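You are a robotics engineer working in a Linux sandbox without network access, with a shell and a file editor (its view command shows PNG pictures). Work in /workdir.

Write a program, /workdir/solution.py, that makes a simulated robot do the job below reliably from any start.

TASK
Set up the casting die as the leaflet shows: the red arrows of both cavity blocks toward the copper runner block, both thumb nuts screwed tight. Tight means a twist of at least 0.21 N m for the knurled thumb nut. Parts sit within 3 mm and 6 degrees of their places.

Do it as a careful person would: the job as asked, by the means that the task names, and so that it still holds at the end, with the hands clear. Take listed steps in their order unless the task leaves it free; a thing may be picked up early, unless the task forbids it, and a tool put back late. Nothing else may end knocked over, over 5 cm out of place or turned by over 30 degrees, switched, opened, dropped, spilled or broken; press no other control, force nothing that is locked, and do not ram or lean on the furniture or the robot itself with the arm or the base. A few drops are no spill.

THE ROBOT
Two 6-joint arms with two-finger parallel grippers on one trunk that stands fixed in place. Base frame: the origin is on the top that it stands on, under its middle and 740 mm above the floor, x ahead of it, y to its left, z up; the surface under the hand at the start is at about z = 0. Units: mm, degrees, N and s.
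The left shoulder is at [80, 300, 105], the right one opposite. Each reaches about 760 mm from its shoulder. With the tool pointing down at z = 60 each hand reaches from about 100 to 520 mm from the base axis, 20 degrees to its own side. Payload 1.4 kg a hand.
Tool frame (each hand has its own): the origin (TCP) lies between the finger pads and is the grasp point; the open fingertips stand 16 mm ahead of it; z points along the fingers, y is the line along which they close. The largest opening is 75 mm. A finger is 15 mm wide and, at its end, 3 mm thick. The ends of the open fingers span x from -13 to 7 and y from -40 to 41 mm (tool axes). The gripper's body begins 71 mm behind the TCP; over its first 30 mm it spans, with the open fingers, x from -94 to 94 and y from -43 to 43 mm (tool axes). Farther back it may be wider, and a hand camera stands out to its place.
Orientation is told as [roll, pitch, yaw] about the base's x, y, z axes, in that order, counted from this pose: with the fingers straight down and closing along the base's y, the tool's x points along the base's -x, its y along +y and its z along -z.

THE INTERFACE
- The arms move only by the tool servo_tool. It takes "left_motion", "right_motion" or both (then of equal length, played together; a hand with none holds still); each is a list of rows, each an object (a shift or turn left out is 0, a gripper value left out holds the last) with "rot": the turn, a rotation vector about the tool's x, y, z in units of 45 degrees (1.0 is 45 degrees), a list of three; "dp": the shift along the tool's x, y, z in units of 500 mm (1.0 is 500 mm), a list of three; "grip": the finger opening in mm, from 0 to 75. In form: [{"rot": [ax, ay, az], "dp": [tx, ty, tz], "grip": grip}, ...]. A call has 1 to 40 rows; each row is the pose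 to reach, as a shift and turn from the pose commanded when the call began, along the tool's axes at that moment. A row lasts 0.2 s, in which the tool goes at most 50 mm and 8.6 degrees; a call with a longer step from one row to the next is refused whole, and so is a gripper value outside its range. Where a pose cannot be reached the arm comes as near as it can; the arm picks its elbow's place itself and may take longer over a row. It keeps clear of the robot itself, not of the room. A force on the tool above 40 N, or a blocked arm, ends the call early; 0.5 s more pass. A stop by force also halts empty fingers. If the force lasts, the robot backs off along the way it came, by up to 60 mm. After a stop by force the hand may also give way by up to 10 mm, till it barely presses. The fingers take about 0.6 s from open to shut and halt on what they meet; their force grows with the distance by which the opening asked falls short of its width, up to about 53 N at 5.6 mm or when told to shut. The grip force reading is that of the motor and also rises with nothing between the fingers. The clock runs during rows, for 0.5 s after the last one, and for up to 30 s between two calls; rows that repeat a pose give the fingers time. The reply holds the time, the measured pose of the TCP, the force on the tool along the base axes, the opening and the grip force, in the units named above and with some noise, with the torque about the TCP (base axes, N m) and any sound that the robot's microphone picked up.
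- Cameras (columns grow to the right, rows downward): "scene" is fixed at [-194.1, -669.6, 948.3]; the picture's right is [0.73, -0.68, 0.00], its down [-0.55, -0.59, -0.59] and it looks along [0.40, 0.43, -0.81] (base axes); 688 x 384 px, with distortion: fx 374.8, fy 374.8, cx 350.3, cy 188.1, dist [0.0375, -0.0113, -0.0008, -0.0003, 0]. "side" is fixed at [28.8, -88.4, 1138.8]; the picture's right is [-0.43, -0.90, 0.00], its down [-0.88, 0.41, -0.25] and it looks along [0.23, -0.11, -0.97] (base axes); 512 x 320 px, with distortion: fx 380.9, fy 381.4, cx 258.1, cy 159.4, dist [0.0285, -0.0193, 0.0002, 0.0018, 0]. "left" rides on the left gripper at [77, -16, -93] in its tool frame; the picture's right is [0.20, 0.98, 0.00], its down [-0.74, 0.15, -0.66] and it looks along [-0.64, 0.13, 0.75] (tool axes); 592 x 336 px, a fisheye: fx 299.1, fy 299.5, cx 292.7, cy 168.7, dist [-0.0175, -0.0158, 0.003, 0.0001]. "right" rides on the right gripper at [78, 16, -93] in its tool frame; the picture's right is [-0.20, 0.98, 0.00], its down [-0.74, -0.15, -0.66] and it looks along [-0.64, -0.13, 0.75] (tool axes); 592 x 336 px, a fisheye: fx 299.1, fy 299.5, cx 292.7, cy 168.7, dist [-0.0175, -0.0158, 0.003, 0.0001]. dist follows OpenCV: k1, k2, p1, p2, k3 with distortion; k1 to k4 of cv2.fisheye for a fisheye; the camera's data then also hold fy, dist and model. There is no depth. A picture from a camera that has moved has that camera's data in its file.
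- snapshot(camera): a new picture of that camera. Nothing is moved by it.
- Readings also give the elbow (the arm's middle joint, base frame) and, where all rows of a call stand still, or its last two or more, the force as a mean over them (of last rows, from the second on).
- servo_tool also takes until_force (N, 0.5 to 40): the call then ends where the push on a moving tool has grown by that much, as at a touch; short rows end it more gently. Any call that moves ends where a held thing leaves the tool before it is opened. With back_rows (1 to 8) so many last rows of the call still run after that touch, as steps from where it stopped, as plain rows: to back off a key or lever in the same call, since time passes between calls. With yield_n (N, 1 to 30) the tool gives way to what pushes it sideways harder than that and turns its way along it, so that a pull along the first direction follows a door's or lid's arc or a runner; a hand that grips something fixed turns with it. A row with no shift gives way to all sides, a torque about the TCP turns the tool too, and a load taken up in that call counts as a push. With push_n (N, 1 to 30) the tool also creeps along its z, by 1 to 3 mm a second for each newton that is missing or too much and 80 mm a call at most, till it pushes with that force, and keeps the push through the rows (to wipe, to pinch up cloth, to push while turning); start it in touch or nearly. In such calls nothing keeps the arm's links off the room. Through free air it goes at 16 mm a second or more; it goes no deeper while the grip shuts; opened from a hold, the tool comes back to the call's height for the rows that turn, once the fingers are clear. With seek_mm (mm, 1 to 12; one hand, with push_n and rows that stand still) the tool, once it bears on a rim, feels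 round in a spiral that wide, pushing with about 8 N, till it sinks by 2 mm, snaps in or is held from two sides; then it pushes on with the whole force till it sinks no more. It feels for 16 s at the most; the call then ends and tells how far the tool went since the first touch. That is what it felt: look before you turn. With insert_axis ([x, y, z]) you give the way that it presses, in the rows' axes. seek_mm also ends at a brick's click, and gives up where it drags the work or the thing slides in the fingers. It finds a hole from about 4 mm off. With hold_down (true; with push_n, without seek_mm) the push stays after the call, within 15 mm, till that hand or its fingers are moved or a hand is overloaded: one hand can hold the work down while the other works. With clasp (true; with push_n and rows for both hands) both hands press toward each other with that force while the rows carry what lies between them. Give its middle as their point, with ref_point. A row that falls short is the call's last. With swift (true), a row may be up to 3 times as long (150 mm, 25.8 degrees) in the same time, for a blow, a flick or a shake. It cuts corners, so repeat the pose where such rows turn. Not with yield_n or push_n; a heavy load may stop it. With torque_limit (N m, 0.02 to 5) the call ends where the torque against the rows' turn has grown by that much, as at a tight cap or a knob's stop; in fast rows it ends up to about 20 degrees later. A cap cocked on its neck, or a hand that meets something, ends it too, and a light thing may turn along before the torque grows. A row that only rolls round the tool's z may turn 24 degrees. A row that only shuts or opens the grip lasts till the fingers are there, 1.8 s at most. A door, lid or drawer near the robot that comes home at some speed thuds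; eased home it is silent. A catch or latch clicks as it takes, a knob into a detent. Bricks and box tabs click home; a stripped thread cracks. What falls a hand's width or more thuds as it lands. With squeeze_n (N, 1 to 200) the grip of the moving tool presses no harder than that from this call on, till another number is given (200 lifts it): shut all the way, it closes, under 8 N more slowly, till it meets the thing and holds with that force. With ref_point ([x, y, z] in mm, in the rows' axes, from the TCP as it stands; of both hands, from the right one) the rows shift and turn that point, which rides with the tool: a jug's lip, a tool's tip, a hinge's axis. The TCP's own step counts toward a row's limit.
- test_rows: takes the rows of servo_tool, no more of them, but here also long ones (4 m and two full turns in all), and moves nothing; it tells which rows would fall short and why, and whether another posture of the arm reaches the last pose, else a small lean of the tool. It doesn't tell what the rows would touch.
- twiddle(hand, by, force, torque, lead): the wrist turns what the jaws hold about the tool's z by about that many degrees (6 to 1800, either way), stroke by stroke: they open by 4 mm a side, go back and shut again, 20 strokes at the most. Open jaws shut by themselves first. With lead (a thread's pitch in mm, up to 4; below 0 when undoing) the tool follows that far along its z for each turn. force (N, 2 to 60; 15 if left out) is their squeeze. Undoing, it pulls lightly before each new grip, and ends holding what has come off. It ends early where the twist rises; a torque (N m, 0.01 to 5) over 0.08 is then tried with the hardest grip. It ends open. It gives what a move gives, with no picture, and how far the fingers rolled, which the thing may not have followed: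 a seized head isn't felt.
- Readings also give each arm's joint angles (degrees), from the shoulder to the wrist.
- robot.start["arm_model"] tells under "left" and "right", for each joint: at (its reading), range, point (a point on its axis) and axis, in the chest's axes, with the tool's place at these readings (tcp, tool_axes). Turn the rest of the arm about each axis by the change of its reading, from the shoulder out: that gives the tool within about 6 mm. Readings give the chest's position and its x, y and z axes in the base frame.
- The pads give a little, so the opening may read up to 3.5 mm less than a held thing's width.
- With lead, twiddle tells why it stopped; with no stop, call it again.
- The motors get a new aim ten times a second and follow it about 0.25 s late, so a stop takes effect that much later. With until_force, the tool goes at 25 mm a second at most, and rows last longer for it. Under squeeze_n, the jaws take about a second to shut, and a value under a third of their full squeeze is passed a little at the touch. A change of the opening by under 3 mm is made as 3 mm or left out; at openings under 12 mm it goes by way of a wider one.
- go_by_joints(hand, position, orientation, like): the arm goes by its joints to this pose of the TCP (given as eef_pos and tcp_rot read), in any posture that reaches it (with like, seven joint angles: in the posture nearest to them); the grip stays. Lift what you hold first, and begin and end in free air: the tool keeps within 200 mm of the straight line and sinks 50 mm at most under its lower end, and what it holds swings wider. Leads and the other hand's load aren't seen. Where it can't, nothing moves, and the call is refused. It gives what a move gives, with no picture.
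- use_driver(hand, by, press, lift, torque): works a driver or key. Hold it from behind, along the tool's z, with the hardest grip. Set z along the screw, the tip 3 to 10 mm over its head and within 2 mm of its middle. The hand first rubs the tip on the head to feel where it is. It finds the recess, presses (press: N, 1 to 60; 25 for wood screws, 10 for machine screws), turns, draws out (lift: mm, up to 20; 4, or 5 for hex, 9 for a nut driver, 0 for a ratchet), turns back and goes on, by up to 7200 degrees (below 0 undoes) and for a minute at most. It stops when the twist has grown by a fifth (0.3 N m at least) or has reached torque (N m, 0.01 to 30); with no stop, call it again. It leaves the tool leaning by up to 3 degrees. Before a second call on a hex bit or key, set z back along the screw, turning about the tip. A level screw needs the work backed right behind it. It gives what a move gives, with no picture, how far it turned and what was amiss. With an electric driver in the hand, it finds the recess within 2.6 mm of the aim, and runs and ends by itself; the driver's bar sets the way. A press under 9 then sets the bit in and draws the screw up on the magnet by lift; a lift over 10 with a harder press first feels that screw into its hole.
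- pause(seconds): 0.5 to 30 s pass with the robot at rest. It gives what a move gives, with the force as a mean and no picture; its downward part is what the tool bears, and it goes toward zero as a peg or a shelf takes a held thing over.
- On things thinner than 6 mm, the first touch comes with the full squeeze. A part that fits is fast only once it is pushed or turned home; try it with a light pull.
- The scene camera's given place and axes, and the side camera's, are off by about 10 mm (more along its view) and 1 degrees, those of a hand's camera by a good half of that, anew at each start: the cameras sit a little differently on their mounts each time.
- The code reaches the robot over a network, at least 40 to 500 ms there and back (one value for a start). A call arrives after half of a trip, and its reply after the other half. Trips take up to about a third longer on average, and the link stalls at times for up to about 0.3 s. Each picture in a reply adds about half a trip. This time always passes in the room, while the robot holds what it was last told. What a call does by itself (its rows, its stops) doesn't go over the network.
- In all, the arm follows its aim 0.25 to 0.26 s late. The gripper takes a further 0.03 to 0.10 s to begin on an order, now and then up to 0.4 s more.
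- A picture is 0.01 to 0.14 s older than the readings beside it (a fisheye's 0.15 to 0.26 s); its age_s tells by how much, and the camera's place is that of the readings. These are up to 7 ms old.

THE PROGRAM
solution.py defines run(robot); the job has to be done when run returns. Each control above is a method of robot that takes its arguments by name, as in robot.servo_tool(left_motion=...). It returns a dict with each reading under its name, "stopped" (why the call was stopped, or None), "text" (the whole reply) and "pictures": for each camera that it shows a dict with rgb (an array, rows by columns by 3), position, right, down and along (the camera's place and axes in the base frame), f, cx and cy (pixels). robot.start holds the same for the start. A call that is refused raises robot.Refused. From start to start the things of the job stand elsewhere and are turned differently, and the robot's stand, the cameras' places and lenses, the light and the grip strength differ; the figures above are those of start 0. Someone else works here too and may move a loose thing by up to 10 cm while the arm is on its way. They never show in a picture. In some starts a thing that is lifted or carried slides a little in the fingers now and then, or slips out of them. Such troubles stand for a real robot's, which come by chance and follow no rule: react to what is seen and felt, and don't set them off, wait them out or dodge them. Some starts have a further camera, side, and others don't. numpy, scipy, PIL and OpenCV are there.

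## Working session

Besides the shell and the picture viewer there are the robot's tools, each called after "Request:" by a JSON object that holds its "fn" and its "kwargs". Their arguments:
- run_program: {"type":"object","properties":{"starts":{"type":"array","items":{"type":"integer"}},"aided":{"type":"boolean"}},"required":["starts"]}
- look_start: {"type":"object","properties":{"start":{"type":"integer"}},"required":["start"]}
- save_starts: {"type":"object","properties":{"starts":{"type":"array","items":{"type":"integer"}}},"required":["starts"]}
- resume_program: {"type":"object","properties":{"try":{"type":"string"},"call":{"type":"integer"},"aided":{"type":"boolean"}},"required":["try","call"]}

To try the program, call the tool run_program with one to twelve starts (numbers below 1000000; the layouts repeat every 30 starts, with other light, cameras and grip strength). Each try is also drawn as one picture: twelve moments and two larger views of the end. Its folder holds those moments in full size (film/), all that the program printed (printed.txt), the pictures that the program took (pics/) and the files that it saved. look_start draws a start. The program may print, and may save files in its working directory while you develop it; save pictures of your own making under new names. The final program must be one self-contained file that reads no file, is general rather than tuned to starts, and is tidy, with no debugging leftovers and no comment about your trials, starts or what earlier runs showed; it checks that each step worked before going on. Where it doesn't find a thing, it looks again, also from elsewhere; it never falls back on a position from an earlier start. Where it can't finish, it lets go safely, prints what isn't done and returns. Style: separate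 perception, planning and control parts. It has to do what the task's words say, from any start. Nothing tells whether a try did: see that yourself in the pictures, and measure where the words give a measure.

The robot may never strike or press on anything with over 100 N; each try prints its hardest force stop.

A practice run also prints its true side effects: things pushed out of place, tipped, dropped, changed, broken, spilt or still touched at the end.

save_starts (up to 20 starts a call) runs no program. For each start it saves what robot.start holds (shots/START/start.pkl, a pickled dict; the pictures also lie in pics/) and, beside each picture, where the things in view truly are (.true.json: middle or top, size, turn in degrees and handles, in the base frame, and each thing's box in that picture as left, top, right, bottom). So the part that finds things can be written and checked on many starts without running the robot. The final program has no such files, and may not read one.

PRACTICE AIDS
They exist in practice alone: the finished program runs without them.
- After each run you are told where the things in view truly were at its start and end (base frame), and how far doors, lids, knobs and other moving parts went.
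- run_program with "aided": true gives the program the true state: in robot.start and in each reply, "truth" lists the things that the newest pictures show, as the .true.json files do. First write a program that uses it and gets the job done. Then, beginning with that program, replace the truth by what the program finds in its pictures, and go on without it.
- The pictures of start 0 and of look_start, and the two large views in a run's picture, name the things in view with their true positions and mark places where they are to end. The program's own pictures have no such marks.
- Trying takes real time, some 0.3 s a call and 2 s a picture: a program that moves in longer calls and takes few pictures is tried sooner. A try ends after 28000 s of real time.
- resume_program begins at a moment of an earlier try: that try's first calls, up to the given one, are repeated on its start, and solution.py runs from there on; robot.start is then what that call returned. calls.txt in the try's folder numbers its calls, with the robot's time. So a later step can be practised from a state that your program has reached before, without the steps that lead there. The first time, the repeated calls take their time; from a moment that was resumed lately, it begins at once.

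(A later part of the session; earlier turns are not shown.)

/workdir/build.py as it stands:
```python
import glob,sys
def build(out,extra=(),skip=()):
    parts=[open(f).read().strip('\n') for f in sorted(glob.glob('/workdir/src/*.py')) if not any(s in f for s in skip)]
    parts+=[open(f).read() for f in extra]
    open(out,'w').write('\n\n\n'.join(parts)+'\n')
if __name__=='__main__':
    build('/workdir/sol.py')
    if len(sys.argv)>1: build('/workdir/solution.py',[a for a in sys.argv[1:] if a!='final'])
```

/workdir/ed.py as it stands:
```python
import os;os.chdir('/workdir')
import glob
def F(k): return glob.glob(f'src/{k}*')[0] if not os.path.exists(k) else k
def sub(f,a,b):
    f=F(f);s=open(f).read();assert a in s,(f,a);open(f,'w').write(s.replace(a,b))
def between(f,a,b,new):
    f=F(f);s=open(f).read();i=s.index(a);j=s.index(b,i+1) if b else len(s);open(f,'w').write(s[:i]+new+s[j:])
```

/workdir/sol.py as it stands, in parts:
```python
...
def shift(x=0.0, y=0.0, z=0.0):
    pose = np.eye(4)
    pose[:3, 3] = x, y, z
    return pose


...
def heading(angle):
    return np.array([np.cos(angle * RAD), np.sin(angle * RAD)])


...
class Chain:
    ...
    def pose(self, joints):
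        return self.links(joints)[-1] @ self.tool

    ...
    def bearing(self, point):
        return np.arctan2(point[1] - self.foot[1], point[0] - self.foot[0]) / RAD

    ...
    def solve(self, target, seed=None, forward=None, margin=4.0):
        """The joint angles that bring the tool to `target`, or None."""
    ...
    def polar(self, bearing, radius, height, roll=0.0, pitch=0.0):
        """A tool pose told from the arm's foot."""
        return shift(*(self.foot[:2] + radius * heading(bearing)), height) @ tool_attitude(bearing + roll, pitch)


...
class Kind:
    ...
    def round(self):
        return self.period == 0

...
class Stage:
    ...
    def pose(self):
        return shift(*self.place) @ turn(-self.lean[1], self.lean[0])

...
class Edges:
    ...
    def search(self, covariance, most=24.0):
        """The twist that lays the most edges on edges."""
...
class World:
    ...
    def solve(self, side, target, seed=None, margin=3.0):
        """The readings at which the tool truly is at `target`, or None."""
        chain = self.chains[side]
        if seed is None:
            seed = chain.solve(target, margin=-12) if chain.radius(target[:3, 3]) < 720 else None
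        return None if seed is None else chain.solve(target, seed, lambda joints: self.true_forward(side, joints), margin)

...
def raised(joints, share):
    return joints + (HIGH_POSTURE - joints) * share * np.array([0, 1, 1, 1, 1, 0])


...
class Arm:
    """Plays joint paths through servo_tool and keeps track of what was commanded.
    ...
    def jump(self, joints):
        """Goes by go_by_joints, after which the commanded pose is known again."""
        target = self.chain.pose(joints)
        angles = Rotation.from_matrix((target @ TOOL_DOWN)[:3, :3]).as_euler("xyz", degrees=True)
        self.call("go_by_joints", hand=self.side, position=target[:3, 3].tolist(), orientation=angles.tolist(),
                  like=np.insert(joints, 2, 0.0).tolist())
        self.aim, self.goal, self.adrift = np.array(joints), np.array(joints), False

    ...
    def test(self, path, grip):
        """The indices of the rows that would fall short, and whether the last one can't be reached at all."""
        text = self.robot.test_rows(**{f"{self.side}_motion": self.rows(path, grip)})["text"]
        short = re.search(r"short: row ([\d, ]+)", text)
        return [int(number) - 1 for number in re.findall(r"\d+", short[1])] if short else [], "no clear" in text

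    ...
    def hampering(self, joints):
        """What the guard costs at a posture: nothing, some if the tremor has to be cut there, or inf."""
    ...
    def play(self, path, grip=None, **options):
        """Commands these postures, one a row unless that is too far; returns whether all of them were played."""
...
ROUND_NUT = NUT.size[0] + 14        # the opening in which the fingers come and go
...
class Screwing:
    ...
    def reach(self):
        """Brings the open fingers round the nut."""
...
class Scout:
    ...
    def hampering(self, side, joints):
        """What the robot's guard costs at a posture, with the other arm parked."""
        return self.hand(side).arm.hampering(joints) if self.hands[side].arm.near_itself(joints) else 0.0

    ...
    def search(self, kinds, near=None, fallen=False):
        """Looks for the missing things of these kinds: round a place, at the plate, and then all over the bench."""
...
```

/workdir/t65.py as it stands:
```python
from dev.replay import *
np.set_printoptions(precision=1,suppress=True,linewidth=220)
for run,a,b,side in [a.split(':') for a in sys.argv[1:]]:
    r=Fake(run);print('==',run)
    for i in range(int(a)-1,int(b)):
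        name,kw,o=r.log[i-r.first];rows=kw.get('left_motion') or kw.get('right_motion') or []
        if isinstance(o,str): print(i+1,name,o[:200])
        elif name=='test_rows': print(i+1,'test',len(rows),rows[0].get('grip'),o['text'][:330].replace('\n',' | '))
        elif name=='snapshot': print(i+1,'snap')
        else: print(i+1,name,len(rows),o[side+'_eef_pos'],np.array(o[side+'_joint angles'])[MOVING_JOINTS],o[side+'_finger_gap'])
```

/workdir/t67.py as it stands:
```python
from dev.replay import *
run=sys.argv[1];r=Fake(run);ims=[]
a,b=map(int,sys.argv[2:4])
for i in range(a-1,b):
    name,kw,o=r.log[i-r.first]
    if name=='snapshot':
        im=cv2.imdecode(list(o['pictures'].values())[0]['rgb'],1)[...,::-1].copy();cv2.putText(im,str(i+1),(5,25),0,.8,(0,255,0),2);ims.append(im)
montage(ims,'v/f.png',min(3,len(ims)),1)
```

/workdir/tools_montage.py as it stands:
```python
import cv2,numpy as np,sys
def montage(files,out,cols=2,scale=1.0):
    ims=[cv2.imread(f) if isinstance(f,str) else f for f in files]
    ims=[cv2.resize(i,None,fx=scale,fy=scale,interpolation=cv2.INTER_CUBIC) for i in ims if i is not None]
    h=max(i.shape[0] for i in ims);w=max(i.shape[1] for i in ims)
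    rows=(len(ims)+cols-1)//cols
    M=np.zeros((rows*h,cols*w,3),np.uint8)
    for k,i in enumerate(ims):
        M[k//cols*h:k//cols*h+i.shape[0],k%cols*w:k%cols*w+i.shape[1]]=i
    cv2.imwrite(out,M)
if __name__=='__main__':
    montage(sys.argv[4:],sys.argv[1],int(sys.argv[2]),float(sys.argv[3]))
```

```bash
cd /workdir && cat src/66_screwing.py lint.py
```

```text
# ======================================================================================
# Control: screwing a nut down
# ======================================================================================

THREAD_PITCH = 1.25
ROLL_STEP = 7.0
ROUND_NUT = NUT.size[0] + 14        # the opening in which the fingers come and go
LIGHT_SQUEEZE, HARD_SQUEEZE = 11, 46
TIGHT, SURELY_TIGHT = 0.21, 0.32    # N m


class Screwing:
    """Turns a nut that is on its stud, stroke by stroke.

    The pads slip round the nut at about 0.01 N m for each newton of squeeze, so they act as a clutch.
    """

    def __init__(self, hand, seat):
        self.hand, self.arm, self.world, self.seat, self.nut = hand, hand.arm, hand.world, seat, seat.body
        self.twist = 0.0

    @property
    def frame(self):
        return self.world.pose(self.nut.parent) @ self.seat.pose

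    @property
    def height(self):
        return (inverse(self.frame) @ self.world.pose(self.nut))[2, 3]

    def tool_for(self, yaw, lift=0.0):
        return self.frame @ shift(z=self.height + lift - 2) @ grasp_of(NUT, yaw, 0)

    def sweep(self):
        """The yaws and postures of the longest clockwise stroke round the nut."""
        side, space = self.hand.side, Space(self.world, self.hand.bench, self.hand.side, self.nut)
        ahead = self.arm.chain.bearing(self.frame[:3, 3]) - yaw_of(self.frame)
        runs = [[]]
        for yaw in ahead + np.arange(128, -129, -ROLL_STEP):
            joints = self.world.solve(side, self.tool_for(yaw), runs[-1][-1][1] if runs[-1] else None, margin=5)
            if joints is not None and space.room(joints, ROUND_NUT)[0] > 3 and self.arm.hampering(joints, ROUND_NUT) < np.inf:
                runs[-1].append((yaw, joints))
            else:
                runs.append([])
        longest = max(runs, key=len)
        if len(longest) < 5:
            raise Trouble(f"the {side} hand has no room to turn the nut")
        return [yaw for yaw, _ in longest], [joints for _, joints in longest]

    @property
    def at_nut(self):
        return length((self.world.pose(self.hand.side) - self.tool_for(0))[:3, 3]) < 12

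    def look(self):
        self.world.shake(self.nut, np.array([0, 0, 1.0, 0, 0, 0]))
        self.hand.look(self.nut)

    def reach(self):
        """Brings the open fingers round the nut."""
        yaws, _ = self.sweep()
        yaw = yaws[len(yaws) // 2]
        self.hand.fly(self.hand.posture_for(self.tool_for(yaw, 36), near=False), ROUND_NUT)
        self.look()
        self.hand.settle(self.tool_for(yaw, 22))
        self.look()
        self.hand.settle(self.tool_for(yaw))

    def leave(self):
        if self.at_nut:
            self.hand.ease(shift(z=36) @ self.world.pose(self.hand.side), stride=4, fading=2)

    def wind_back(self):
        """Turns the open hand to the start of a stroke; returns the stroke's postures."""
        _, postures = self.sweep()
        nearest = np.abs(np.array(postures) - self.arm.goal).max(axis=1).argmin()
        self.hand.check(self.arm.travel(postures[nearest::-1], stride=6.1 * ROLL_STEP))
        self.hand.settle()
        self.look()
        return postures

    def turn(self, postures):
        """Turns through these postures; returns the twist that is felt at the end, or None if the pads let go."""
        finished = self.arm.travel(postures[1:], push=DOWN, stride=6.1 * ROLL_STEP)
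        self.hand.sync()
        if not finished:
            return None
        lag = self.arm.goal - self.arm.joints + self.arm.give(self.arm.goal, DOWN)
        by_lag = STIFFNESS * lag @ (postures[-1] - postures[-2]) / ROLL_STEP
        return (by_lag + self.arm.torque[2] - JOINT_FRICTION_TORQUE) / 2

    def let_go(self):
        self.hand.check(self.arm.grip(NUT.size[0] + 11))

    def stroke(self):
        """One light stroke; returns how far that takes a free nut down."""
        postures = self.wind_back()
        self.hand.check(self.arm.grip(0, LIGHT_SQUEEZE))
        self.turn(postures)
        self.let_go()
        return (len(postures) - 1) * ROLL_STEP / 360 * THREAD_PITCH

    def run_down(self):
        """Runs the nut down to just above its washer."""
        spare = self.height + 6
        while self.height > 2.1:
            spare -= self.stroke()
            if spare < 0:
                raise Trouble("the nut doesn't run down")

    def snug(self):
        self.look()
        left = self.height + 0.6
        while left > 0:
            left -= self.stroke()

    def tighten(self):
        """Turns with a hard grip till a firm twist is felt twice."""
        felt = []
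        for squeeze in (HARD_SQUEEZE,) * 3 + (FULL_SQUEEZE,) * 3:
            postures = self.wind_back()
            self.hand.check(self.arm.grip(0, squeeze))
            for first in range(0, len(postures) - 3, 3):
                twist = self.turn(postures[first:first + 4])
                if twist is None:
                    break
                felt.append(twist)
                self.twist = sorted([0.0] + felt[-4:])[-2]
                if self.twist > SURELY_TIGHT:
                    break
            self.let_go()
            if self.twist > SURELY_TIGHT:
                return
        if self.twist < TIGHT:
            raise Trouble("the nut doesn't get tight")
import ast,builtins,sys,re
src=open('sol.py').read();t=ast.parse(src)
defined=set(dir(builtins))
for n in ast.walk(t):
    if isinstance(n,(ast.FunctionDef,ast.ClassDef)): defined.add(n.name)
    elif isinstance(n,ast.Name) and isinstance(n.ctx,ast.Store): defined.add(n.id)
    elif isinstance(n,ast.arg): defined.add(n.arg)
    elif isinstance(n,ast.alias): defined.add((n.asname or n.name).split('.')[0])
    elif isinstance(n,ast.ExceptHandler) and n.name: defined.add(n.name)
used={n.id for n in ast.walk(t) if isinstance(n,ast.Name) and isinstance(n.ctx,ast.Load)}
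print('undefined',used-defined)
attrs={n.attr for n in ast.walk(t) if isinstance(n,ast.Attribute) and isinstance(n.ctx,ast.Load)}
top={n.name for n in ast.walk(t) if isinstance(n,(ast.FunctionDef,ast.ClassDef))}|{x.id for n in t.body if isinstance(n,ast.Assign) for x in ast.walk(n) if isinstance(x,ast.Name) and isinstance(x.ctx,ast.Store)}|{(a.asname or a.name) for n in t.body if isinstance(n,(ast.Import,ast.ImportFrom)) for a in n.names}
print('unused',{x for x in top if x not in used and x not in attrs and not x.startswith('__')})
stored={n.attr for n in ast.walk(t) if isinstance(n,ast.Attribute) and isinstance(n.ctx,ast.Store)}
print('attrs never read',stored-attrs)
own=stored|top|{n.target.id for n in ast.walk(t) if isinstance(n,ast.AnnAssign)}|{x.id for c in ast.walk(t) if isinstance(c,ast.ClassDef) for n in c.body if isinstance(n,ast.Assign) for x in n.targets}
print('foreign attrs',sorted({n.attr for n in ast.walk(t) if isinstance(n,ast.Attribute) and n.attr not in own and not (isinstance(n.value,ast.Name) and n.value.id in('np','cv2','itertools','Rotation'))}))
print('long',sum(len(l)>120 for l in src.split('\n')),'lines',src.count('\n'))
```

```bash
cd /workdir && for s in 92 115 108 100 113 119 109; do echo == $s; grep -B3 "TROUBLE" runs/045_start$s/trace.txt | grep "TAKE\|TROUBLE\|SHORT" | cut -c1-150; done
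```

```text
== 92
782 TAKE cover block right pitch 0 tilt 0  cost 8.6 3.9 seat [99.9 -143.3 0.1]
796 TROUBLE the right arm would meet the robot itself
843 TAKE cover block right pitch 10 tilt 0  cost 9.9 4.3 seat [100.0 -142.8 0.1]
856 TROUBLE the right arm would meet the robot itself
863 TAKE cover block right pitch 10 tilt 0  cost 9.9 4.4 seat [100.6 -143.2 0.1]
878 TROUBLE the right arm would meet the robot itself
885 TAKE cover block right pitch 20 tilt 0  cost 11.0 4.8 seat [101.1 -142.8 0.1]
900 TROUBLE the right arm would meet the robot itself
906 TAKE cover block right pitch 20 tilt 0  cost 11.1 4.7 seat [100.8 -143.1 0.1]
918 TROUBLE the right arm would meet the robot itself
925 TAKE cover block right pitch 30 tilt 0  cost 12.1 5.3 seat [99.6 -143.5 0.1]
  932 SHORT row 4: the arm would meet the robot's body; short by 4.0 mm and 0.0 degrees
932 TROUBLE the right arm fell short of a pose
938 TAKE cover block right pitch 30 tilt 0  cost 12.5 5.9 seat [99.6 -143.5 0.1]
951 TROUBLE the right arm would meet the robot itself
958 TAKE cover block right pitch 37 tilt 0  cost 12.9 5.8 seat [99.1 -144.4 0.2]
  982 SHORT row 10: the arm would meet the robot's body; short by 7.0 mm and 1.0 degrees
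982 TROUBLE the right arm fell short of a pose
== 115
744 TAKE cover block left pitch 20 tilt 0  cost 10.9 5.8 seat [9.4 -138.0 -0.0]
756 TROUBLE the left arm would meet the robot itself
764 TAKE cover block left pitch 10 tilt 0  cost 11.2 4.7 seat [9.3 -138.4 -0.0]
772 TROUBLE the left arm would meet the robot itself
775 TAKE cover block left pitch 20 tilt 0  cost 11.5 4.8 seat [9.7 -139.1 0.0]
  779 SHORT row 34: the arm would meet the robot's body; short by 6.0 mm and 1.0 degrees
779 TROUBLE the left arm fell short of a pose
783 TAKE cover block left pitch 30 tilt 0  cost 11.9 4.8 seat [9.7 -139.1 0.0]
811 TROUBLE the left arm would meet the robot itself
814 TAKE cover block left pitch 37 tilt 0  cost 12.3 4.9 seat [8.2 -137.5 0.0]
  837 SHORT row 40: the arm would meet the robot's body; short by 9.0 mm and 2.0 degrees
837 TROUBLE the left arm fell short of a pose
841 TAKE cover block left pitch 0 tilt 0  cost 12.7 4.6 seat [8.2 -137.5 0.0]
855 TROUBLE the left arm would meet the robot itself
858 TAKE cover block left pitch 10 tilt 0  cost 14.0 5.2 seat [9.8 -138.8 0.0]
870 TROUBLE the left arm would meet the robot itself
875 TAKE cover block left pitch 10 tilt 0  cost 14.9 5.2 seat [10.4 -138.6 0.0]
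  879 SHORT row 5: the arm would meet the robot's body; short by 15.0 mm and 3.0 degrees
879 TROUBLE the left arm fell short of a pose
  896 SHORT row 6: the arm would meet the robot's body; short by 5.0 mm and 0.0 degrees
896 TROUBLE the left arm fell short of a pose
== 108
242 TAKE cavity block right pitch 0 tilt 0  cost 7.4 5.0 seat [396.1 -470.2 -0.1]
244 TROUBLE the cavity block isn't where it was
1108 TAKE sprue bush right pitch 0 tilt 0  cost 9.6 5.4 seat [181.3 -296.3 0.0]
  1112 SHORT row 27: the arm would meet the robot's body; short by 4.0 mm and 0.0 degrees
1112 TROUBLE the right arm fell short of a pose
  1131 SHORT row 2: the arm would meet the robot's body; short by 4.0 mm and 1.0 degrees
1131 TROUBLE the right arm fell short of a pose
1367 TROUBLE the right arm would meet the robot itself
== 100
349 TROUBLE the copper runner block doesn't go in
872 TROUBLE the left hand doesn't get to the slot core
1030 TAKE cover block left pitch 10 tilt 0  cost 8.7 5.0 seat [345.5 128.8 0.1]
1032 TROUBLE the cover block isn't where it was
1055 TAKE cover block left pitch 10 tilt 0  cost 8.7 5.0 seat [338.4 114.3 0.1]
1057 TROUBLE the cover block isn't where it was
1110 TROUBLE the left hand doesn't get to the cover block
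1112 TAKE cover block right pitch 0 tilt 0  cost 11.0 3.6 seat [307.3 84.8 -0.0]
1116 TROUBLE the cover block isn't where it was
1171 TROUBLE the left hand doesn't get to the cover block
1228 TAKE cover block right pitch 30 tilt 0  cost 13.5 4.6 seat [3.7 -112.4 0.0]
  1235 SHORT row 27: the arm would meet the robot's body; short by 3.0 mm and 2.0 degrees
1235 TROUBLE the right arm fell short of a pose
1244 TAKE cover block right pitch 20 tilt 0  cost 14.1 4.4 seat [3.7 -112.4 0.0]
  1250 SHORT row 28: the arm would meet the robot's body; short by 7.0 mm and 3.0 degrees
1250 TROUBLE the right arm fell short of a pose
== 113
456 TROUBLE the slot core slipped out of the hand
488 TAKE slot core right pitch 0 tilt 0  cost 9.7 7.5 seat [352.2 -249.2 0.0]
490 TROUBLE the slot core isn't where it was
1126 TAKE cover block right pitch 10 tilt 0  cost 10.0 4.4 seat [-37.6 -366.6 -0.0]
1139 TROUBLE the right arm would meet the robot itself
1146 TAKE cover block right pitch 0 tilt 0  cost 12.8 4.0 seat [-37.5 -366.3 -0.0]
1177 TROUBLE there is no free way for the right arm
1245 TAKE cover block right pitch 20 tilt 0  cost 14.8 2.9 relay [-37.5 -366.3 -0.0]
1259 TROUBLE the right arm would meet the robot itself
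1266 TAKE cover block right pitch 30 tilt 0  cost 16.2 4.5 relay [-37.4 -366.1 -0.0]
1280 TROUBLE the right arm would meet the robot itself
1286 TAKE cover block right pitch 37 tilt 0  cost 20.4 8.2 relay [-37.5 -366.5 0.0]
1300 TROUBLE the right arm would meet the robot itself
== 119
338 TAKE cavity block left pitch 0 tilt 0  cost 18.5 5.1 seat [174.5 220.8 -0.0]
369 TROUBLE there is no free way for the left arm
== 109
104 TAKE copper runner block left pitch 0 tilt 0  cost 5.4 2.8 seat [261.3 218.2 -0.1]
108 TROUBLE the copper runner block isn't where it was
680 TROUBLE the left hand doesn't get to the cover block
```

```bash
cd /workdir && export OMP_NUM_THREADS=1 && python3 - <<'E'
from ed import *
sub('66','self.arm.hampering(joints, ROUND_NUT)','self.arm.hampering(joints)')
open('lint.py','a').write('''
sigs={}
def note(name,f,method):
    a=f.args;skip=method and not any(getattr(d,'id','')=='staticmethod' for d in f.decorator_list)
    names=[x.arg for x in a.args][skip:]
    sigs.setdefault(name,[]).append((len(names)-len(a.defaults),99 if a.vararg else len(names),names,{x.arg for x in a.kwonlyargs},bool(a.kwarg)))
for n in ast.walk(t):
    for f in getattr(n,'body',[]) if isinstance(getattr(n,'body',None),list) else []:
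        if isinstance(f,ast.FunctionDef): note(n.name if f.name=='__init__' else f.name,f,isinstance(n,ast.ClassDef))
for c in ast.walk(t):
    if isinstance(c,ast.Call):
        name=getattr(c.func,'attr',getattr(c.func,'id',None));owner=getattr(getattr(c.func,'value',None),'id','')
        if name in sigs and owner not in('np','cv2','re','itertools') and 'np.' not in ast.unparse(c.func)[:3]:
            star=any(isinstance(x,ast.Starred) for x in c.args) or any(k.arg is None for k in c.keywords);n=sum(not isinstance(x,ast.Starred) for x in c.args);kw={k.arg for k in c.keywords if k.arg}
            if not any(n<=hi and (star or all(x in kw for x in names[n:lo])) and (more or kw<=set(names[n:])|only) for lo,hi,names,only,more in sigs[name]): print('ARITY',c.lineno,ast.unparse(c)[:100])
''')
E
python3 lint.py | grep ARITY; python3 build.py; echo after; python3 lint.py | grep ARITY; cat dev/x11.py; python3 - <<'E'
from dev.replay import *
np.set_printoptions(precision=1,suppress=True,linewidth=220)
for run,ck,side in (('045_start92','t796','right'),('045_start92','t856','right'),('045_start113','t1139','right'),('045_start115','t756','left'),('045_start108','t1112','right'),('045_start108','t1367','right')):
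    r,(job,t)=at(run,ck);a=job.hands[side].arm;print(run,ck,a.goal.round(1).tolist(),a.chain.pose(a.goal)[:3,3],a.gap,a.droop,a.adrift,len(a.tested),[(o.round(1).tolist(),c) for o,c in a.tested if np.abs(o-a.goal).max()<6][:4])
E
python3 t65.py 045_start108:1105:1113:right 045_start115:776:779:left 045_start92:928:932:right | cut -c1-250
```

```text
ARITY 240 round(length(end - start) / spacing)
ARITY 282 round((z1 - z0) / 3)
ARITY 253 round(radius * 2.5)
ARITY 259 ConvexHull(corners).equations.round(5)
ARITY 1629 round(gap / 2)
ARITY 1677 passes([*detour, end])
after
ARITY 240 round(length(end - start) / spacing)
ARITY 282 round((z1 - z0) / 3)
ARITY 253 round(radius * 2.5)
ARITY 259 ConvexHull(corners).equations.round(5)
ARITY 1629 round(gap / 2)
ARITY 1677 passes([*detour, end])
import re
def run(robot):
    a=Arm(robot,'right');ch=a.chain
    def code(t):
        if 'every row' in t: return 'ok'
        m=re.search(r'short by ([\d.]+)',t)
        return ('B' if 'body' in t else 'J')+m[1][:-2]+('n' if 'no clear' in t else 'a' if 'another' in t else '?')
    Q=np.array([86.5,-15.3,142.1,56.7,90.4,-59.4]);P=ch.pose(Q)
    def col(z): return ch.solve(shift(z=z-P[2,3])@P,Q,margin=0)
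    Z=(55,45,35,25,15,5)
    def probe(name):
        for grip in (None,69.8,20):
            print(name,grip,[code(a.test([col(z)],grip)) for z in Z],'| via hover',[code(a.test([col(70),col(z)],grip)) for z in Z])
        print(name,'steps',a.test([col(z) for z in range(70,4,-5)],69.8)[:150])
    probe('start')
    a.jump(ch.solve(ch.polar(0,170,150)));probe('parked')
    a.jump(ch.solve(ch.polar(30,270,150)));probe('die')
    a.jump(col(100));probe('above')
    a.play([col(z) for z in range(95,59,-5)],69.8);probe('hover')
045_start92 t796 [86.4, -16.8, 138.8, 61.4, 90.4, -59.4] [ 108.3 -156.2   40.5] 69.5 [-0.   0.1  0.1  0.2  0.1  0. ] False 216 [([86.5, -15.2, 142.1, 56.7, 90.4, -59.2], 0.0), ([86.4, -18.1, 136.4, 65.3, 90.4, -59.4], 0.0)]
045_start92 t856 [94.1, -10.2, 136.3, 63.2, 98.6, -51.4] [ 108.7 -154.4   43.2] 69.5 [-0.   0.   0.2  0.1  0.1  0.1] False 218 [([94.3, -8.2, 139.2, 58.4, 98.6, -51.1], 0.0), ([94.2, -11.5, 134.0, 67.0, 98.6, -51.2], 0.0)]
045_start113 t1139 [-122.0, -20.0, 142.2, 64.7, 96.2, -38.1] [ -34.5 -366.2   42.7] 70.2 [ 0.   0.2  0.1 -0.   0.   0. ] False 253 [([-122.1, -18.0, 145.3, 59.7, 96.2, -38.1], 0.0), ([-121.9, -21.1, 139.5, 68.6, 96.2, -37.9], 0.0)]
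045_start115 t756 [92.4, 39.1, 70.0, 68.6, 68.2, -88.2] [  20.1 -144.7   42. ] 69.6 [ 0.1 -0.   0.2 -0.1  0.1  0.1] False 252 [([92.4, 39.6, 73.4, 64.6, 68.2, -87.7], 0.0), ([92.4, 38.7, 67.5, 71.4, 68.2, -87.7], 0.0)]
045_start108 t1112 [17.8, -27.7, 138.8, 71.7, 88.8, -56.4] [ 176.  -297.6   67.1] 47.9 [ 0.2 -0.1  0.1  0.2  0.   0.1] True 402 [([16.5, -28.0, 140.1, 71.5, 89.3, -58.4], 0.0)]
045_start108 t1367 [66.9, 14.7, 126.6, 71.7, 84.4, 5.3] [  88.5 -182.    30.1] 17.6 [0.1 0.1 0.1 0.1 0.  0. ] False 502 [([66.8, 14.8, 126.6, 71.7, 84.3, 5.3], 0.0)]
== 045_start108
1105 test 25 75.0 every row is in reach
1106 test 25 75.0 every row is in reach
1107 test 25 75.0 every row is in reach
1108 test 25 75.0 every row is in reach
1109 test 28 47.4 right hand would fall short: row 24, 25, 26, 27, 28 (row 24: the arm would meet the robot's body; short by 4.0 mm and 3.0 degrees; no clear posture reaches the last pose from here; it does with the tool turned by [-15.0, 4.0, 1.0] d
1110 test 31 47.4 every row is in reach
1111 test 31 47.4 every row is in reach
1112 servo_tool 31 [176.0, -297.5, 67.1] [ 17.8 -27.7 138.8  71.7  88.8 -56.4] 47.9
1113 test 25 75.0 right hand would fall short: row 24 (row 24: the arm would meet the robot's body; short by 7.0 mm and 3.0 degrees; another posture of the arm reaches the last pose)
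== 045_start115
776 test 36 69.8 left hand would fall short: row 32, 33, 34, 35, 36 (row 32: the arm would meet the robot's body; short by 7.0 mm and 0.0 degrees; no clear posture reaches the last pose from here; it does with the tool turned by [-14.0, 0.0, 6.0] deg
777 test 38 69.8 every row is in reach
778 test 38 69.8 every row is in reach
779 servo_tool 38 [23.3, -143.2, 62.1] [81.8 41.4 68.5 71.3 69.2 80.3] 69.6
== 045_start92
928 test 40 69.8 every row is in reach
929 test 40 69.8 every row is in reach
930 test 40 69.8 every row is in reach
931 servo_tool 40 [171.8, -132.4, 107.4] [ 51.7 -17.6 122.3  73.   69.8 -87.9] 69.5
932 servo_tool 8 [109.3, -161.0, 56.8] [ 53.9 -23.4 138.7  69.8  61.  -91.1] 69.5
```

```bash
cd /workdir && export OMP_NUM_THREADS=1 && sed -i "s/if name in sigs and owner/if name in sigs and name not in ('round','passes') and owner/" lint.py && cat > dev/x12.py <<'E'
def run(robot):
    a=Arm(robot,'right');ch=a.chain;b=Arm(robot,'left')
    Q=np.array([86.5,-15.2,142.1,56.7,90.4,-59.2]);P=ch.pose(Q)
    def col(z,dr=0): return ch.solve(shift(*dr*heading(ch.bearing(P[:3,3])),z-P[2,3])@P,Q,margin=0)
    Z=list(range(100,4,-8))
    def probe(name):
        out=[]
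        for grip in (None,75,20):
            way=[raised(a.aim,.5),*np.linspace(raised(a.aim,1),raised(col(100),1),12),raised(col(100),.5)]
            s,_=a.test(way+[col(z) for z in Z],grip);out.append(Z[s[0]-14] if s and s[0]>=14 else s[:1])
        a.tested=[]
        s,_=a.test([col(z) for z in Z],None)
        print(name,'gap',a.gap,'first short z',out,'direct',Z[s[0]] if s else None,'hampering',a.hampering(Q),a.hampering(col(40)))
    def both(name):
        for g in (75,70,45,20): a.grip(g);probe(name)
    print(P[:3,3]);both('start')
    a.jump(ch.solve(ch.polar(30,270,150)));both('die')
    b.jump(b.chain.solve(b.chain.polar(45,170,150)));both('die, left parked')
    a.jump(col(110));both('above')
    for g in (20,70):
        a.jump(col(110));a.grip(g)
        try: a.play([col(z) for z in range(105,38,-5)]);print(g,'went down',a.reading[:3,3])
        except Trouble: print(g,re.search('out of reach.*',a.reply['text'])[0],a.reading[:3,3])
        probe('low')
E
python3 build.py dev/x12.py dev/rec.py
```

```text
(no output)
```

Request:
{"fn": "run_program", "kwargs": {"starts": [92], "aided": true}}

```text
start 92: the program ran to its end; ended at 41 s after 133 calls; force stops 0; side effects: none; picture: runs/046_start92/film.png
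truly, at the start (base frame, mm): copper runner block middle [504.0, 234.0, 19.0], turned 27.0 degrees; cavity block middle [284.0, 311.0, 10.0], turned -145.0 degrees; slot core middle [273.0, 43.0, 10.0], turned -86.0 degrees; cover block middle [94.0, -143.0, 6.0], turned -32.0 degrees; thick washer middle [227.0, 155.0, 6.0], turned 12.0 degrees; cavity block middle [322.0, -389.0, 10.0], turned -95.0 degrees; slot core middle [473.0, -343.0, 10.0], turned 92.0 degrees; cover block middle [435.0, -472.0, 6.0], turned -61.0 degrees; thick washer middle [370.0, -167.0, 6.0], turned -124.0 degrees; guide pillar middle [165.0, -594.0, 35.0], turned -64.0 degrees; guide pillar middle [210.0, -572.0, 35.0], turned -64.0 degrees; clamp plate middle [460.0, -124.0, 6.0], turned -90.0 degrees; sprue bush middle [494.0, -445.0, 12.0], turned -123.0 degrees; pouring cone middle [163.0, -428.0, 18.0], turned 131.0 degrees; knurled thumb nut middle [377.0, 128.0, 7.0], turned -141.0 degrees; knurled thumb nut middle [207.0, -213.0, 7.0], turned 171.0 degrees
truly, at the end (base frame, mm): copper runner block middle [504.0, 234.0, 19.0], turned 27.0 degrees; cavity block middle [284.0, 311.0, 10.0], turned -145.0 degrees; slot core middle [273.0, 43.0, 10.0], turned -86.0 degrees; cover block middle [94.0, -143.0, 6.0], turned -32.0 degrees; thick washer middle [227.0, 155.0, 6.0], turned 12.0 degrees; cavity block middle [322.0, -389.0, 10.0], turned -95.0 degrees; slot core middle [473.0, -343.0, 10.0], turned 92.0 degrees; cover block middle [435.0, -472.0, 6.0], turned -61.0 degrees; thick washer middle [370.0, -167.0, 6.0], turned -124.0 degrees; guide pillar middle [165.0, -594.0, 35.0], turned -64.0 degrees; guide pillar middle [210.0, -572.0, 35.0], turned -64.0 degrees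; clamp plate middle [460.0, -124.0, 6.0], turned -90.0 degrees; sprue bush middle [494.0, -445.0, 12.0], turned -123.0 degrees; pouring cone middle [163.0, -428.0, 18.0], turned 131.0 degrees; knurled thumb nut middle [377.0, 128.0, 7.0], turned -141.0 degrees; knurled thumb nut middle [207.0, -213.0, 7.0], turned 171.0 degrees
[ 107.78 -157.46   22.57]
start gap 75.0 first short z [52, 52, 52] direct 60 hampering inf inf
start gap 70.0 first short z [36, 36, 36] direct 36 hampering inf inf
start gap 45.1 first short z [[], [], []] direct None hampering 0.0 0.0
start gap 20.0 first short z [[], [], []] direct None hampering 0.0 0.0
die gap 75.0 first short z [60, 60, 60] direct 60 hampering inf inf
die gap 70.0 first short z [36, 36, 36] direct 36 hampering inf inf
die gap 45.1 first short z [[], [], []] direct None hampering 0.0 0.0
die gap 20.0 first short z [[], [], []] direct None hampering 0.0 0.0
die, left parked gap 74.8 first short z [60, 60, 60] direct 60 hampering inf inf
die, left parked gap 70.0 first short z [36, 36, 36] direct 36 hampering inf inf
die, left parked gap 44.9 first short z [[], [], []] direct None hampering 0.0 0.0
die, left parked gap 19.8 first short z [[], [], []] direct None hampering 0.0 0.0
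above gap 75.0 first short z [60, 60, 60] direct 60 hampering inf inf
above gap 70.0 first short z [36, 36, 36] direct 36 hampering inf inf
above gap 45.1 first short z [[], [], []] direct None hampering 0.0 0.0
above gap 20.0 first short z [[], [], []] direct None hampering 0.0 0.0
20 went down [ 107.1 -157.8   43.9]
low gap 20.0 first short z [[], [], []] direct None hampering 0.0 0.0
70 out of reach, approached as far as the arm can: row 14 (row 14: the arm would meet the robot's body; short by 7.0 mm and 0.0 degrees) [ 107.5 -157.1   50.7]
low gap 69.5 first short z [44, 44, 44] direct 52 hampering inf inf
cpu 1 calls 133
```

```bash
cd /workdir && export OMP_NUM_THREADS=1 && python3 t65.py 045_start108:1124:1133:right 045_start108:1358:1372:right | cut -c1-260; grep -A12 "^1367 TROUBLE" runs/045_start108/trace.txt | cut -c1-130; grep -B8 "^1367 TROUBLE" runs/045_start108/trace.txt | cut -c1-130;  grep -B6 "^1131 TROUBLE" runs/045_start108/trace.txt | cut -c1-130
```

```text
== 045_start108
1124 test 34 47.4 every row is in reach
1125 servo_tool 34 [174.3, -298.9, 63.1] [ 19.8 -30.7 141.1  72.6  88.8 -69.6] 47.9
1126 snap
1127 test 23 None every row is in reach
1128 servo_tool 23 [176.2, -298.7, 49.0] [ 20.3 -29.6 143.8  68.9  89.3 -69.8] 47.9
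1129 snap
1130 test 27 None every row is in reach
1131 servo_tool 27 [174.7, -299.9, 45.1] [ 19.6 -30.  144.9  68.1  89.  -70.1] 47.9
1132 test 13 None right hand would fall short: row 2, 4 (row 2: the arm would meet the robot's body; short by 4.0 mm and 2.0 degrees; another posture of the arm reaches the last pose)
1133 test 13 None every row is in reach
== 045_start108
1358 servo_tool 23 [89.5, -182.0, 46.9] [ 66.6  12.7 124.8  75.9  84.5   5.2] 39.8
1359 snap
1360 test 25 None every row is in reach
1361 servo_tool 25 [88.4, -181.5, 30.5] [ 66.9  14.7 126.5  71.8  84.4   5.3] 39.8
1362 snap
1363 servo_tool 2 [88.3, -181.5, 30.5] [ 67.   14.7 126.5  71.8  84.4   5.3] 17.6
1364 test 17 None right hand would fall short: row 4, 6, 8, 10, 12, 14 (row 4: the arm would meet the robot's body; short by 4.0 mm and 3.0 degrees; no clear posture reaches the last pose from here; it does with the tool turned by [13.0, -8.0, 0.0] degrees abo
1365 test 17 None right hand would fall short: row 6, 8, 10, 12, 14 (row 6: the arm would meet the robot's body; short by 5.0 mm and 3.0 degrees; no clear posture reaches the last pose from here; it does with the tool turned by [13.0, -8.0, 0.0] degrees about 
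1366 test 17 None right hand would fall short: row 6, 8, 9, 10, 11, 12, 13, 14, 15, 16, 17 (row 6: the arm would meet the robot's body; short by 4.0 mm and 3.0 degrees; no clear posture reaches the last pose from here; it does with the tool turned by [13.0, -8
1367 test 17 None right hand would fall short: row 5, 6, 7, 8, 9, 10, 11, 12, 13, 14, 15, 16, 17 (row 5: the arm would meet the robot's body; short by 3.0 mm and 0.0 degrees; no clear posture reaches the last pose from here; it does with the tool turned by [13
1368 test 20 None right hand would fall short: row 4, 6, 8, 10, 12, 14 (row 4: the arm would meet the robot's body; short by 4.0 mm and 3.0 degrees; another posture of the arm reaches the last pose)
1369 test 20 None right hand would fall short: row 6, 8, 10, 12, 14 (row 6: the arm would meet the robot's body; short by 5.0 mm and 3.0 degrees; another posture of the arm reaches the last pose)
1370 test 20 None right hand would fall short: row 6, 8, 9, 10, 12, 14 (row 6: the arm would meet the robot's body; short by 4.0 mm and 3.0 degrees; another posture of the arm reaches the last pose)
1371 test 20 None right hand would fall short: row 5, 6, 7, 8, 9, 10, 11, 12, 13, 14, 15, 16, 17, 18, 19, 20 (row 5: the arm would meet the robot's body; short by 3.0 mm and 0.0 degrees; another posture of the arm reaches the last pose)
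1372 test 20 None right hand would fall short: row 6, 8, 10 (row 6: the arm would meet the robot's body; short by 4.0 mm and 3.0 degrees; another posture of the arm reaches the last pose)
1367 TROUBLE the right arm would meet the robot itself
  1381 look 5 / 5 0.65/0.60   gap 17.6 w 0.2
  1389 look 5 / 5 0.50/1.00   gap 27.6 w 0.0
  1389 PUT True [130.0 -150.0 0.0] 0
1456 TAKE thick washer right pitch 20 tilt 0  cost 8.5 5.7 seat [130.5 -145.6 -0.0]
  1462 look 4 / 4 0.63/1.00   gap 39.6 w 0.0
  1465 look 4 / 4 0.60/1.00   gap 39.6 w 0.0
  1468 look 3 / 3 0.55/1.00   gap 39.6 w 0.0
  1479 look 3 / 3 0.73/0.61 0.63/0.19  [-3.4 0.5 49.2 0.5 0.9 -0.0] gap 18.8 w 0.2
  1486 look 4 / 4 0.65/0.61 0.60/0.13  [2.9 0.0 38.7 -0.2 11.7 0.2] gap 18.8 w 0.2
    1488 stage [1.3 0.6 28.7 -0.3 12.0 -0.1] [-0.3 0.3 -0.3]
    1490 stage [-2.3 0.2 25.0 0.3 12.7 0.0] [-0.6 2.1 -1.0]
    1493 stage [-1.2 0.5 18.7 0.2 0.3 0.3] [0.1 0.2 0.6]
    1227 stage [0.4 0.7 0.2 0.2 -0.1 -0.0] [-0.2 0.6 -0.4]
  1228 look 7 / 7 0.66/0.66 0.61/0.31  [0.2 0.4 0.2 0.2 -0.1 -0.0] gap 40.6 w 0.5
  attempt True [6.0 0.0]
  1234 look 6 / 6 0.72/0.98  [0.5 1.0 -0.2 -0.1 0.1 45.0] gap 50.7 w 0.0
1349 TAKE thick washer right pitch 30 tilt 0  cost 11.6 5.8 seat [83.2 -179.7 0.0]
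  1356 look 4 / 4 0.70/1.00   gap 39.8 w 0.0
  1359 look 2 / 2 0.61/1.00   gap 39.8 w 0.0
  1362 look 2 / 2 0.55/1.00   gap 39.8 w 0.0
1367 TROUBLE the right arm would meet the robot itself
  1112 SHORT row 27: the arm would meet the robot's body; short by 4.0 mm and 0.0 degrees
1112 TROUBLE the right arm fell short of a pose
1121 TAKE sprue bush right pitch 0 tilt 0  cost 9.7 5.4 seat [181.3 -296.3 0.0]
  1126 look 5 / 5 0.64/1.00   gap 47.9 w 0.0
  1129 look 4 / 4 0.66/1.00   gap 47.9 w 0.0
  1131 SHORT row 2: the arm would meet the robot's body; short by 4.0 mm and 1.0 degrees
1131 TROUBLE the right arm fell short of a pose
```

```bash
cd /workdir && sed -n '/TAKE guide pillar/,$p' runs/045_start112/trace.txt | cut -c1-140 | awk '!/stage/ || n++<14' | head -90
```

```text
811 TAKE guide pillar right pitch 0 tilt 0  cost 5.7 4.1 seat [297.1 -277.0 3.6]
  813 look 5 / 5 0.60/0.74   gap 30.4 w 0.0
  815 look 5 / 5 0.60/0.71   gap 30.4 w 0.0
  818 look 5 / 5 0.51/0.71   gap 30.4 w 0.0
  823 look 5 / 5 0.67/0.46 0.71/0.25  [-6.8 -0.9 43.6 -0.6 -1.2 -0.6] gap 8.6 w 0.4
  828 look 5 / 5 0.38/0.46 0.70/0.26  [2.2 -0.3 23.5 0.2 -9.7 0.1] gap 8.6 w 0.4
    829 stage [1.4 0.2 10.6 0.2 -9.9 0.1] [3.0 1.5 0.3]
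    830 stage [-0.3 -0.1 9.0 0.3 -9.7 0.0] [0.5 1.0 -0.2]
    831 stage [-0.7 0.2 7.1 0.5 0.4 -0.1] [-0.9 -0.4 1.4]
    832 stage [0.8 0.6 -1.0 0.2 -0.1 0.1] [1.0 1.7 5.5]
  833 look 3 / 3 - 0.67/0.21 MISS [0.4 0.2 -0.7 0.1 -0.1 -0.0] gap 8.6 w 0.4
  attempt True [-10.0 0.0]
  837 look 5 / 5 0.47/0.74  [-0.2 0.1 -0.0 -0.0 -0.0 -0.0] gap 18.6 w 0.0
840 TAKE guide pillar left pitch 42 tilt 0  cost 11.8 4.7 seat [247.7 -282.0 3.5]
  845 look 4 / 4 0.47/0.67   gap 29.5 w 0.0
  848 look 4 / 4 0.38/0.65   gap 29.5 w 0.0
  851 look 4 / 4 0.53/0.66   gap 29.5 w 0.0
  854 look 4 / 4 0.50/0.65   gap 29.5 w 0.0
  857 look 4 / 4 0.47/0.65   gap 29.5 w 0.0
  860 look 4 / 4 0.48/0.65   gap 29.5 w 0.0
  868 look 5 / 5 0.59/0.63 0.62/0.44  [-13.5 4.7 46.2 0.5 -0.7 0.0] gap 8.5 w 0.4
  876 look 7 / 7 0.62/0.62 0.65/0.55  [-0.3 5.1 29.3 10.7 -6.2 -0.7] gap 8.5 w 0.4
  879 look 6 / 7 0.56/0.63 0.64/0.55  [-2.7 5.6 30.3 10.7 0.3 0.0] gap 8.5 w 0.4
  882 look 5 / 6 0.56/0.64 0.66/0.54  [-2.6 4.3 29.4 10.3 0.3 -0.0] gap 8.5 w 0.5
    884 stage [-2.3 2.6 15.8 10.6 0.3 0.0] [-0.8 -0.7 -0.2]
    886 stage [-1.5 -4.1 14.3 9.3 0.1 0.1] [-1.2 -0.5 0.7]
    888 stage [-1.0 -4.2 14.0 -1.1 -0.2 0.7] [-0.1 -0.2 2.3]
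  attempt False [-0.0 -10.0]
  894 look 5 / 5 0.63/0.63 0.61/0.39  [-2.2 1.9 27.6 -9.2 0.2 -0.0] gap 8.5 w 0.5
  897 look 5 / 5 0.63/0.63 0.63/0.38  [-2.0 0.5 26.8 -9.9 0.4 0.2] gap 8.5 w 0.5
  900 look 5 / 5 0.60/0.63 0.63/0.37  [-0.9 -1.8 26.6 -9.9 0.3 0.1] gap 8.5 w 0.5
    902 stage [-0.2 -4.0 14.6 -10.1 0.0 -0.0] [-1.0 -0.6 0.2]
    904 stage [-0.1 2.7 13.8 -9.3 -0.1 0.0] [-0.2 0.4 2.2]
    906 stage [0.4 2.7 13.4 0.2 -0.0 -0.2] [1.8 0.9 4.2]
    908 stage [0.4 2.5 12.6 0.6 -0.4 0.4] [-1.0 1.0 11.8]
  909 look 4 / 4 0.50/0.42 0.67/0.36  [1.7 2.4 13.3 0.6 -0.7 0.5] gap 8.5 w 0.5
  attempt False [0.0 10.0]
  915 look 4 / 4 0.50/0.64 0.66/0.41  [-1.0 -0.4 25.4 -6.8 -6.5 -0.3] gap 8.5 w 0.5
  918 look 5 / 5 0.46/0.64 0.68/0.40  [0.2 -1.0 26.5 -7.2 -6.9 0.0] gap 8.5 w 0.5
  921 look 5 / 5 0.45/0.63 0.64/0.39  [0.7 -1.2 25.9 -7.2 -6.9 -0.1] gap 8.5 w 0.5
    923 stage [0.9 -3.6 14.9 -7.2 -7.4 0.2] [-0.5 -0.8 0.2]
    925 stage [-1.0 1.6 14.6 -6.6 -7.0 -0.0] [0.6 0.2 2.3]
    927 stage [-1.1 3.6 13.9 1.4 -0.2 -0.2] [-3.7 0.6 3.4]
  attempt False [-7.1 7.1]
  932 look 6 / 6 0.58/0.63 0.63/0.52  [-1.0 1.8 27.2 7.1 6.7 0.1] gap 8.5 w 0.5
  941 look 4 / 4 0.60/0.41 0.68/0.36  [2.1 -0.7 13.1 0.2 -0.6 0.7] gap 8.5 w 0.5
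  attempt False [7.1 -7.1]
  947 look 4 / 6 0.60/0.63 0.68/0.50  [-1.7 2.4 27.2 10.2 0.1 0.2] gap 8.5 w 0.5
  950 look 6 / 6 0.61/0.63 0.69/0.50  [-1.4 2.8 27.1 10.1 0.1 -0.1] gap 8.5 w 0.5
  953 look 6 / 6 0.59/0.63 0.72/0.42  [-1.4 2.7 26.2 10.1 0.1 0.1] gap 8.5 w 0.6
  attempt False [-0.0 -10.0]
  965 look 5 / 5 0.61/0.63 0.57/0.38  [0.3 -0.5 25.8 -9.7 -0.1 0.1] gap 8.5 w 0.5
  968 look 4 / 5 0.63/0.63 0.64/0.37  [0.2 -2.1 25.9 -10.1 0.1 0.2] gap 8.5 w 0.6
  977 look 4 / 4 0.49/0.41 0.63/0.37  [3.0 2.3 13.0 0.9 -0.9 0.6] gap 8.5 w 0.6
  attempt False [0.0 10.0]
977 TROUBLE the guide pillar doesn't go in
  985 look 3 / 3 0.33/0.63   gap 8.5 w 0.6
  993 look 3 / 4 0.22/1.00 MISS  gap 18.5 w 0.0
  993 PUT False [290.0 350.0 0.0] 0
  1003 READ 3 True []
  1010 READ 3 True []
  1030 READ 10 True [('guide pillar', '[291.3 838.8 5.0]', 90)]
  1036 READ 3 True []
  1049 READ 6 True [('guide pillar', '[543.7 -333.9 5.0]', 90)]
  1055 READ 3 True []
  1096 READ 13 True [('guide pillar', '[505.7 368.8 5.0]', 90)]
  1102 READ 3 True []
  1132 READ 8 True [('guide pillar', '[550.6 -337.1 5.0]', 90)]
  1138 READ 3 True []
  1145 READ 3 False []
  1165 READ 10 False [('guide pillar', '[290.5 838.2 5.0]', 90)]
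  1171 READ 3 False []
  1184 READ 6 False [('guide pillar', '[542.1 -341.6 5.0]', 90)]
  1190 READ 3 False []
  1228 READ 13 False [('guide pillar', '[505.3 368.7 5.0]', 90)]
  1234 READ 3 False []
  1261 READ 8 False [('guide pillar', '[546.8 -341.2 5.0]', 90)]
  1267 READ 3 False []
```

```bash
cd /workdir && export OMP_NUM_THREADS=1 && python3 t67.py 045_start112 985 1003 && cp v/f.png v/g.png && python3 -c "
from tools_montage import montage
import cv2
montage([cv2.imread(f'runs/045_start112/my_{n}.png')[40:560,300:900] for n in (860,868,882,909,921,941)],'v/f.png',3,1)"
```

```text
(no output)
```

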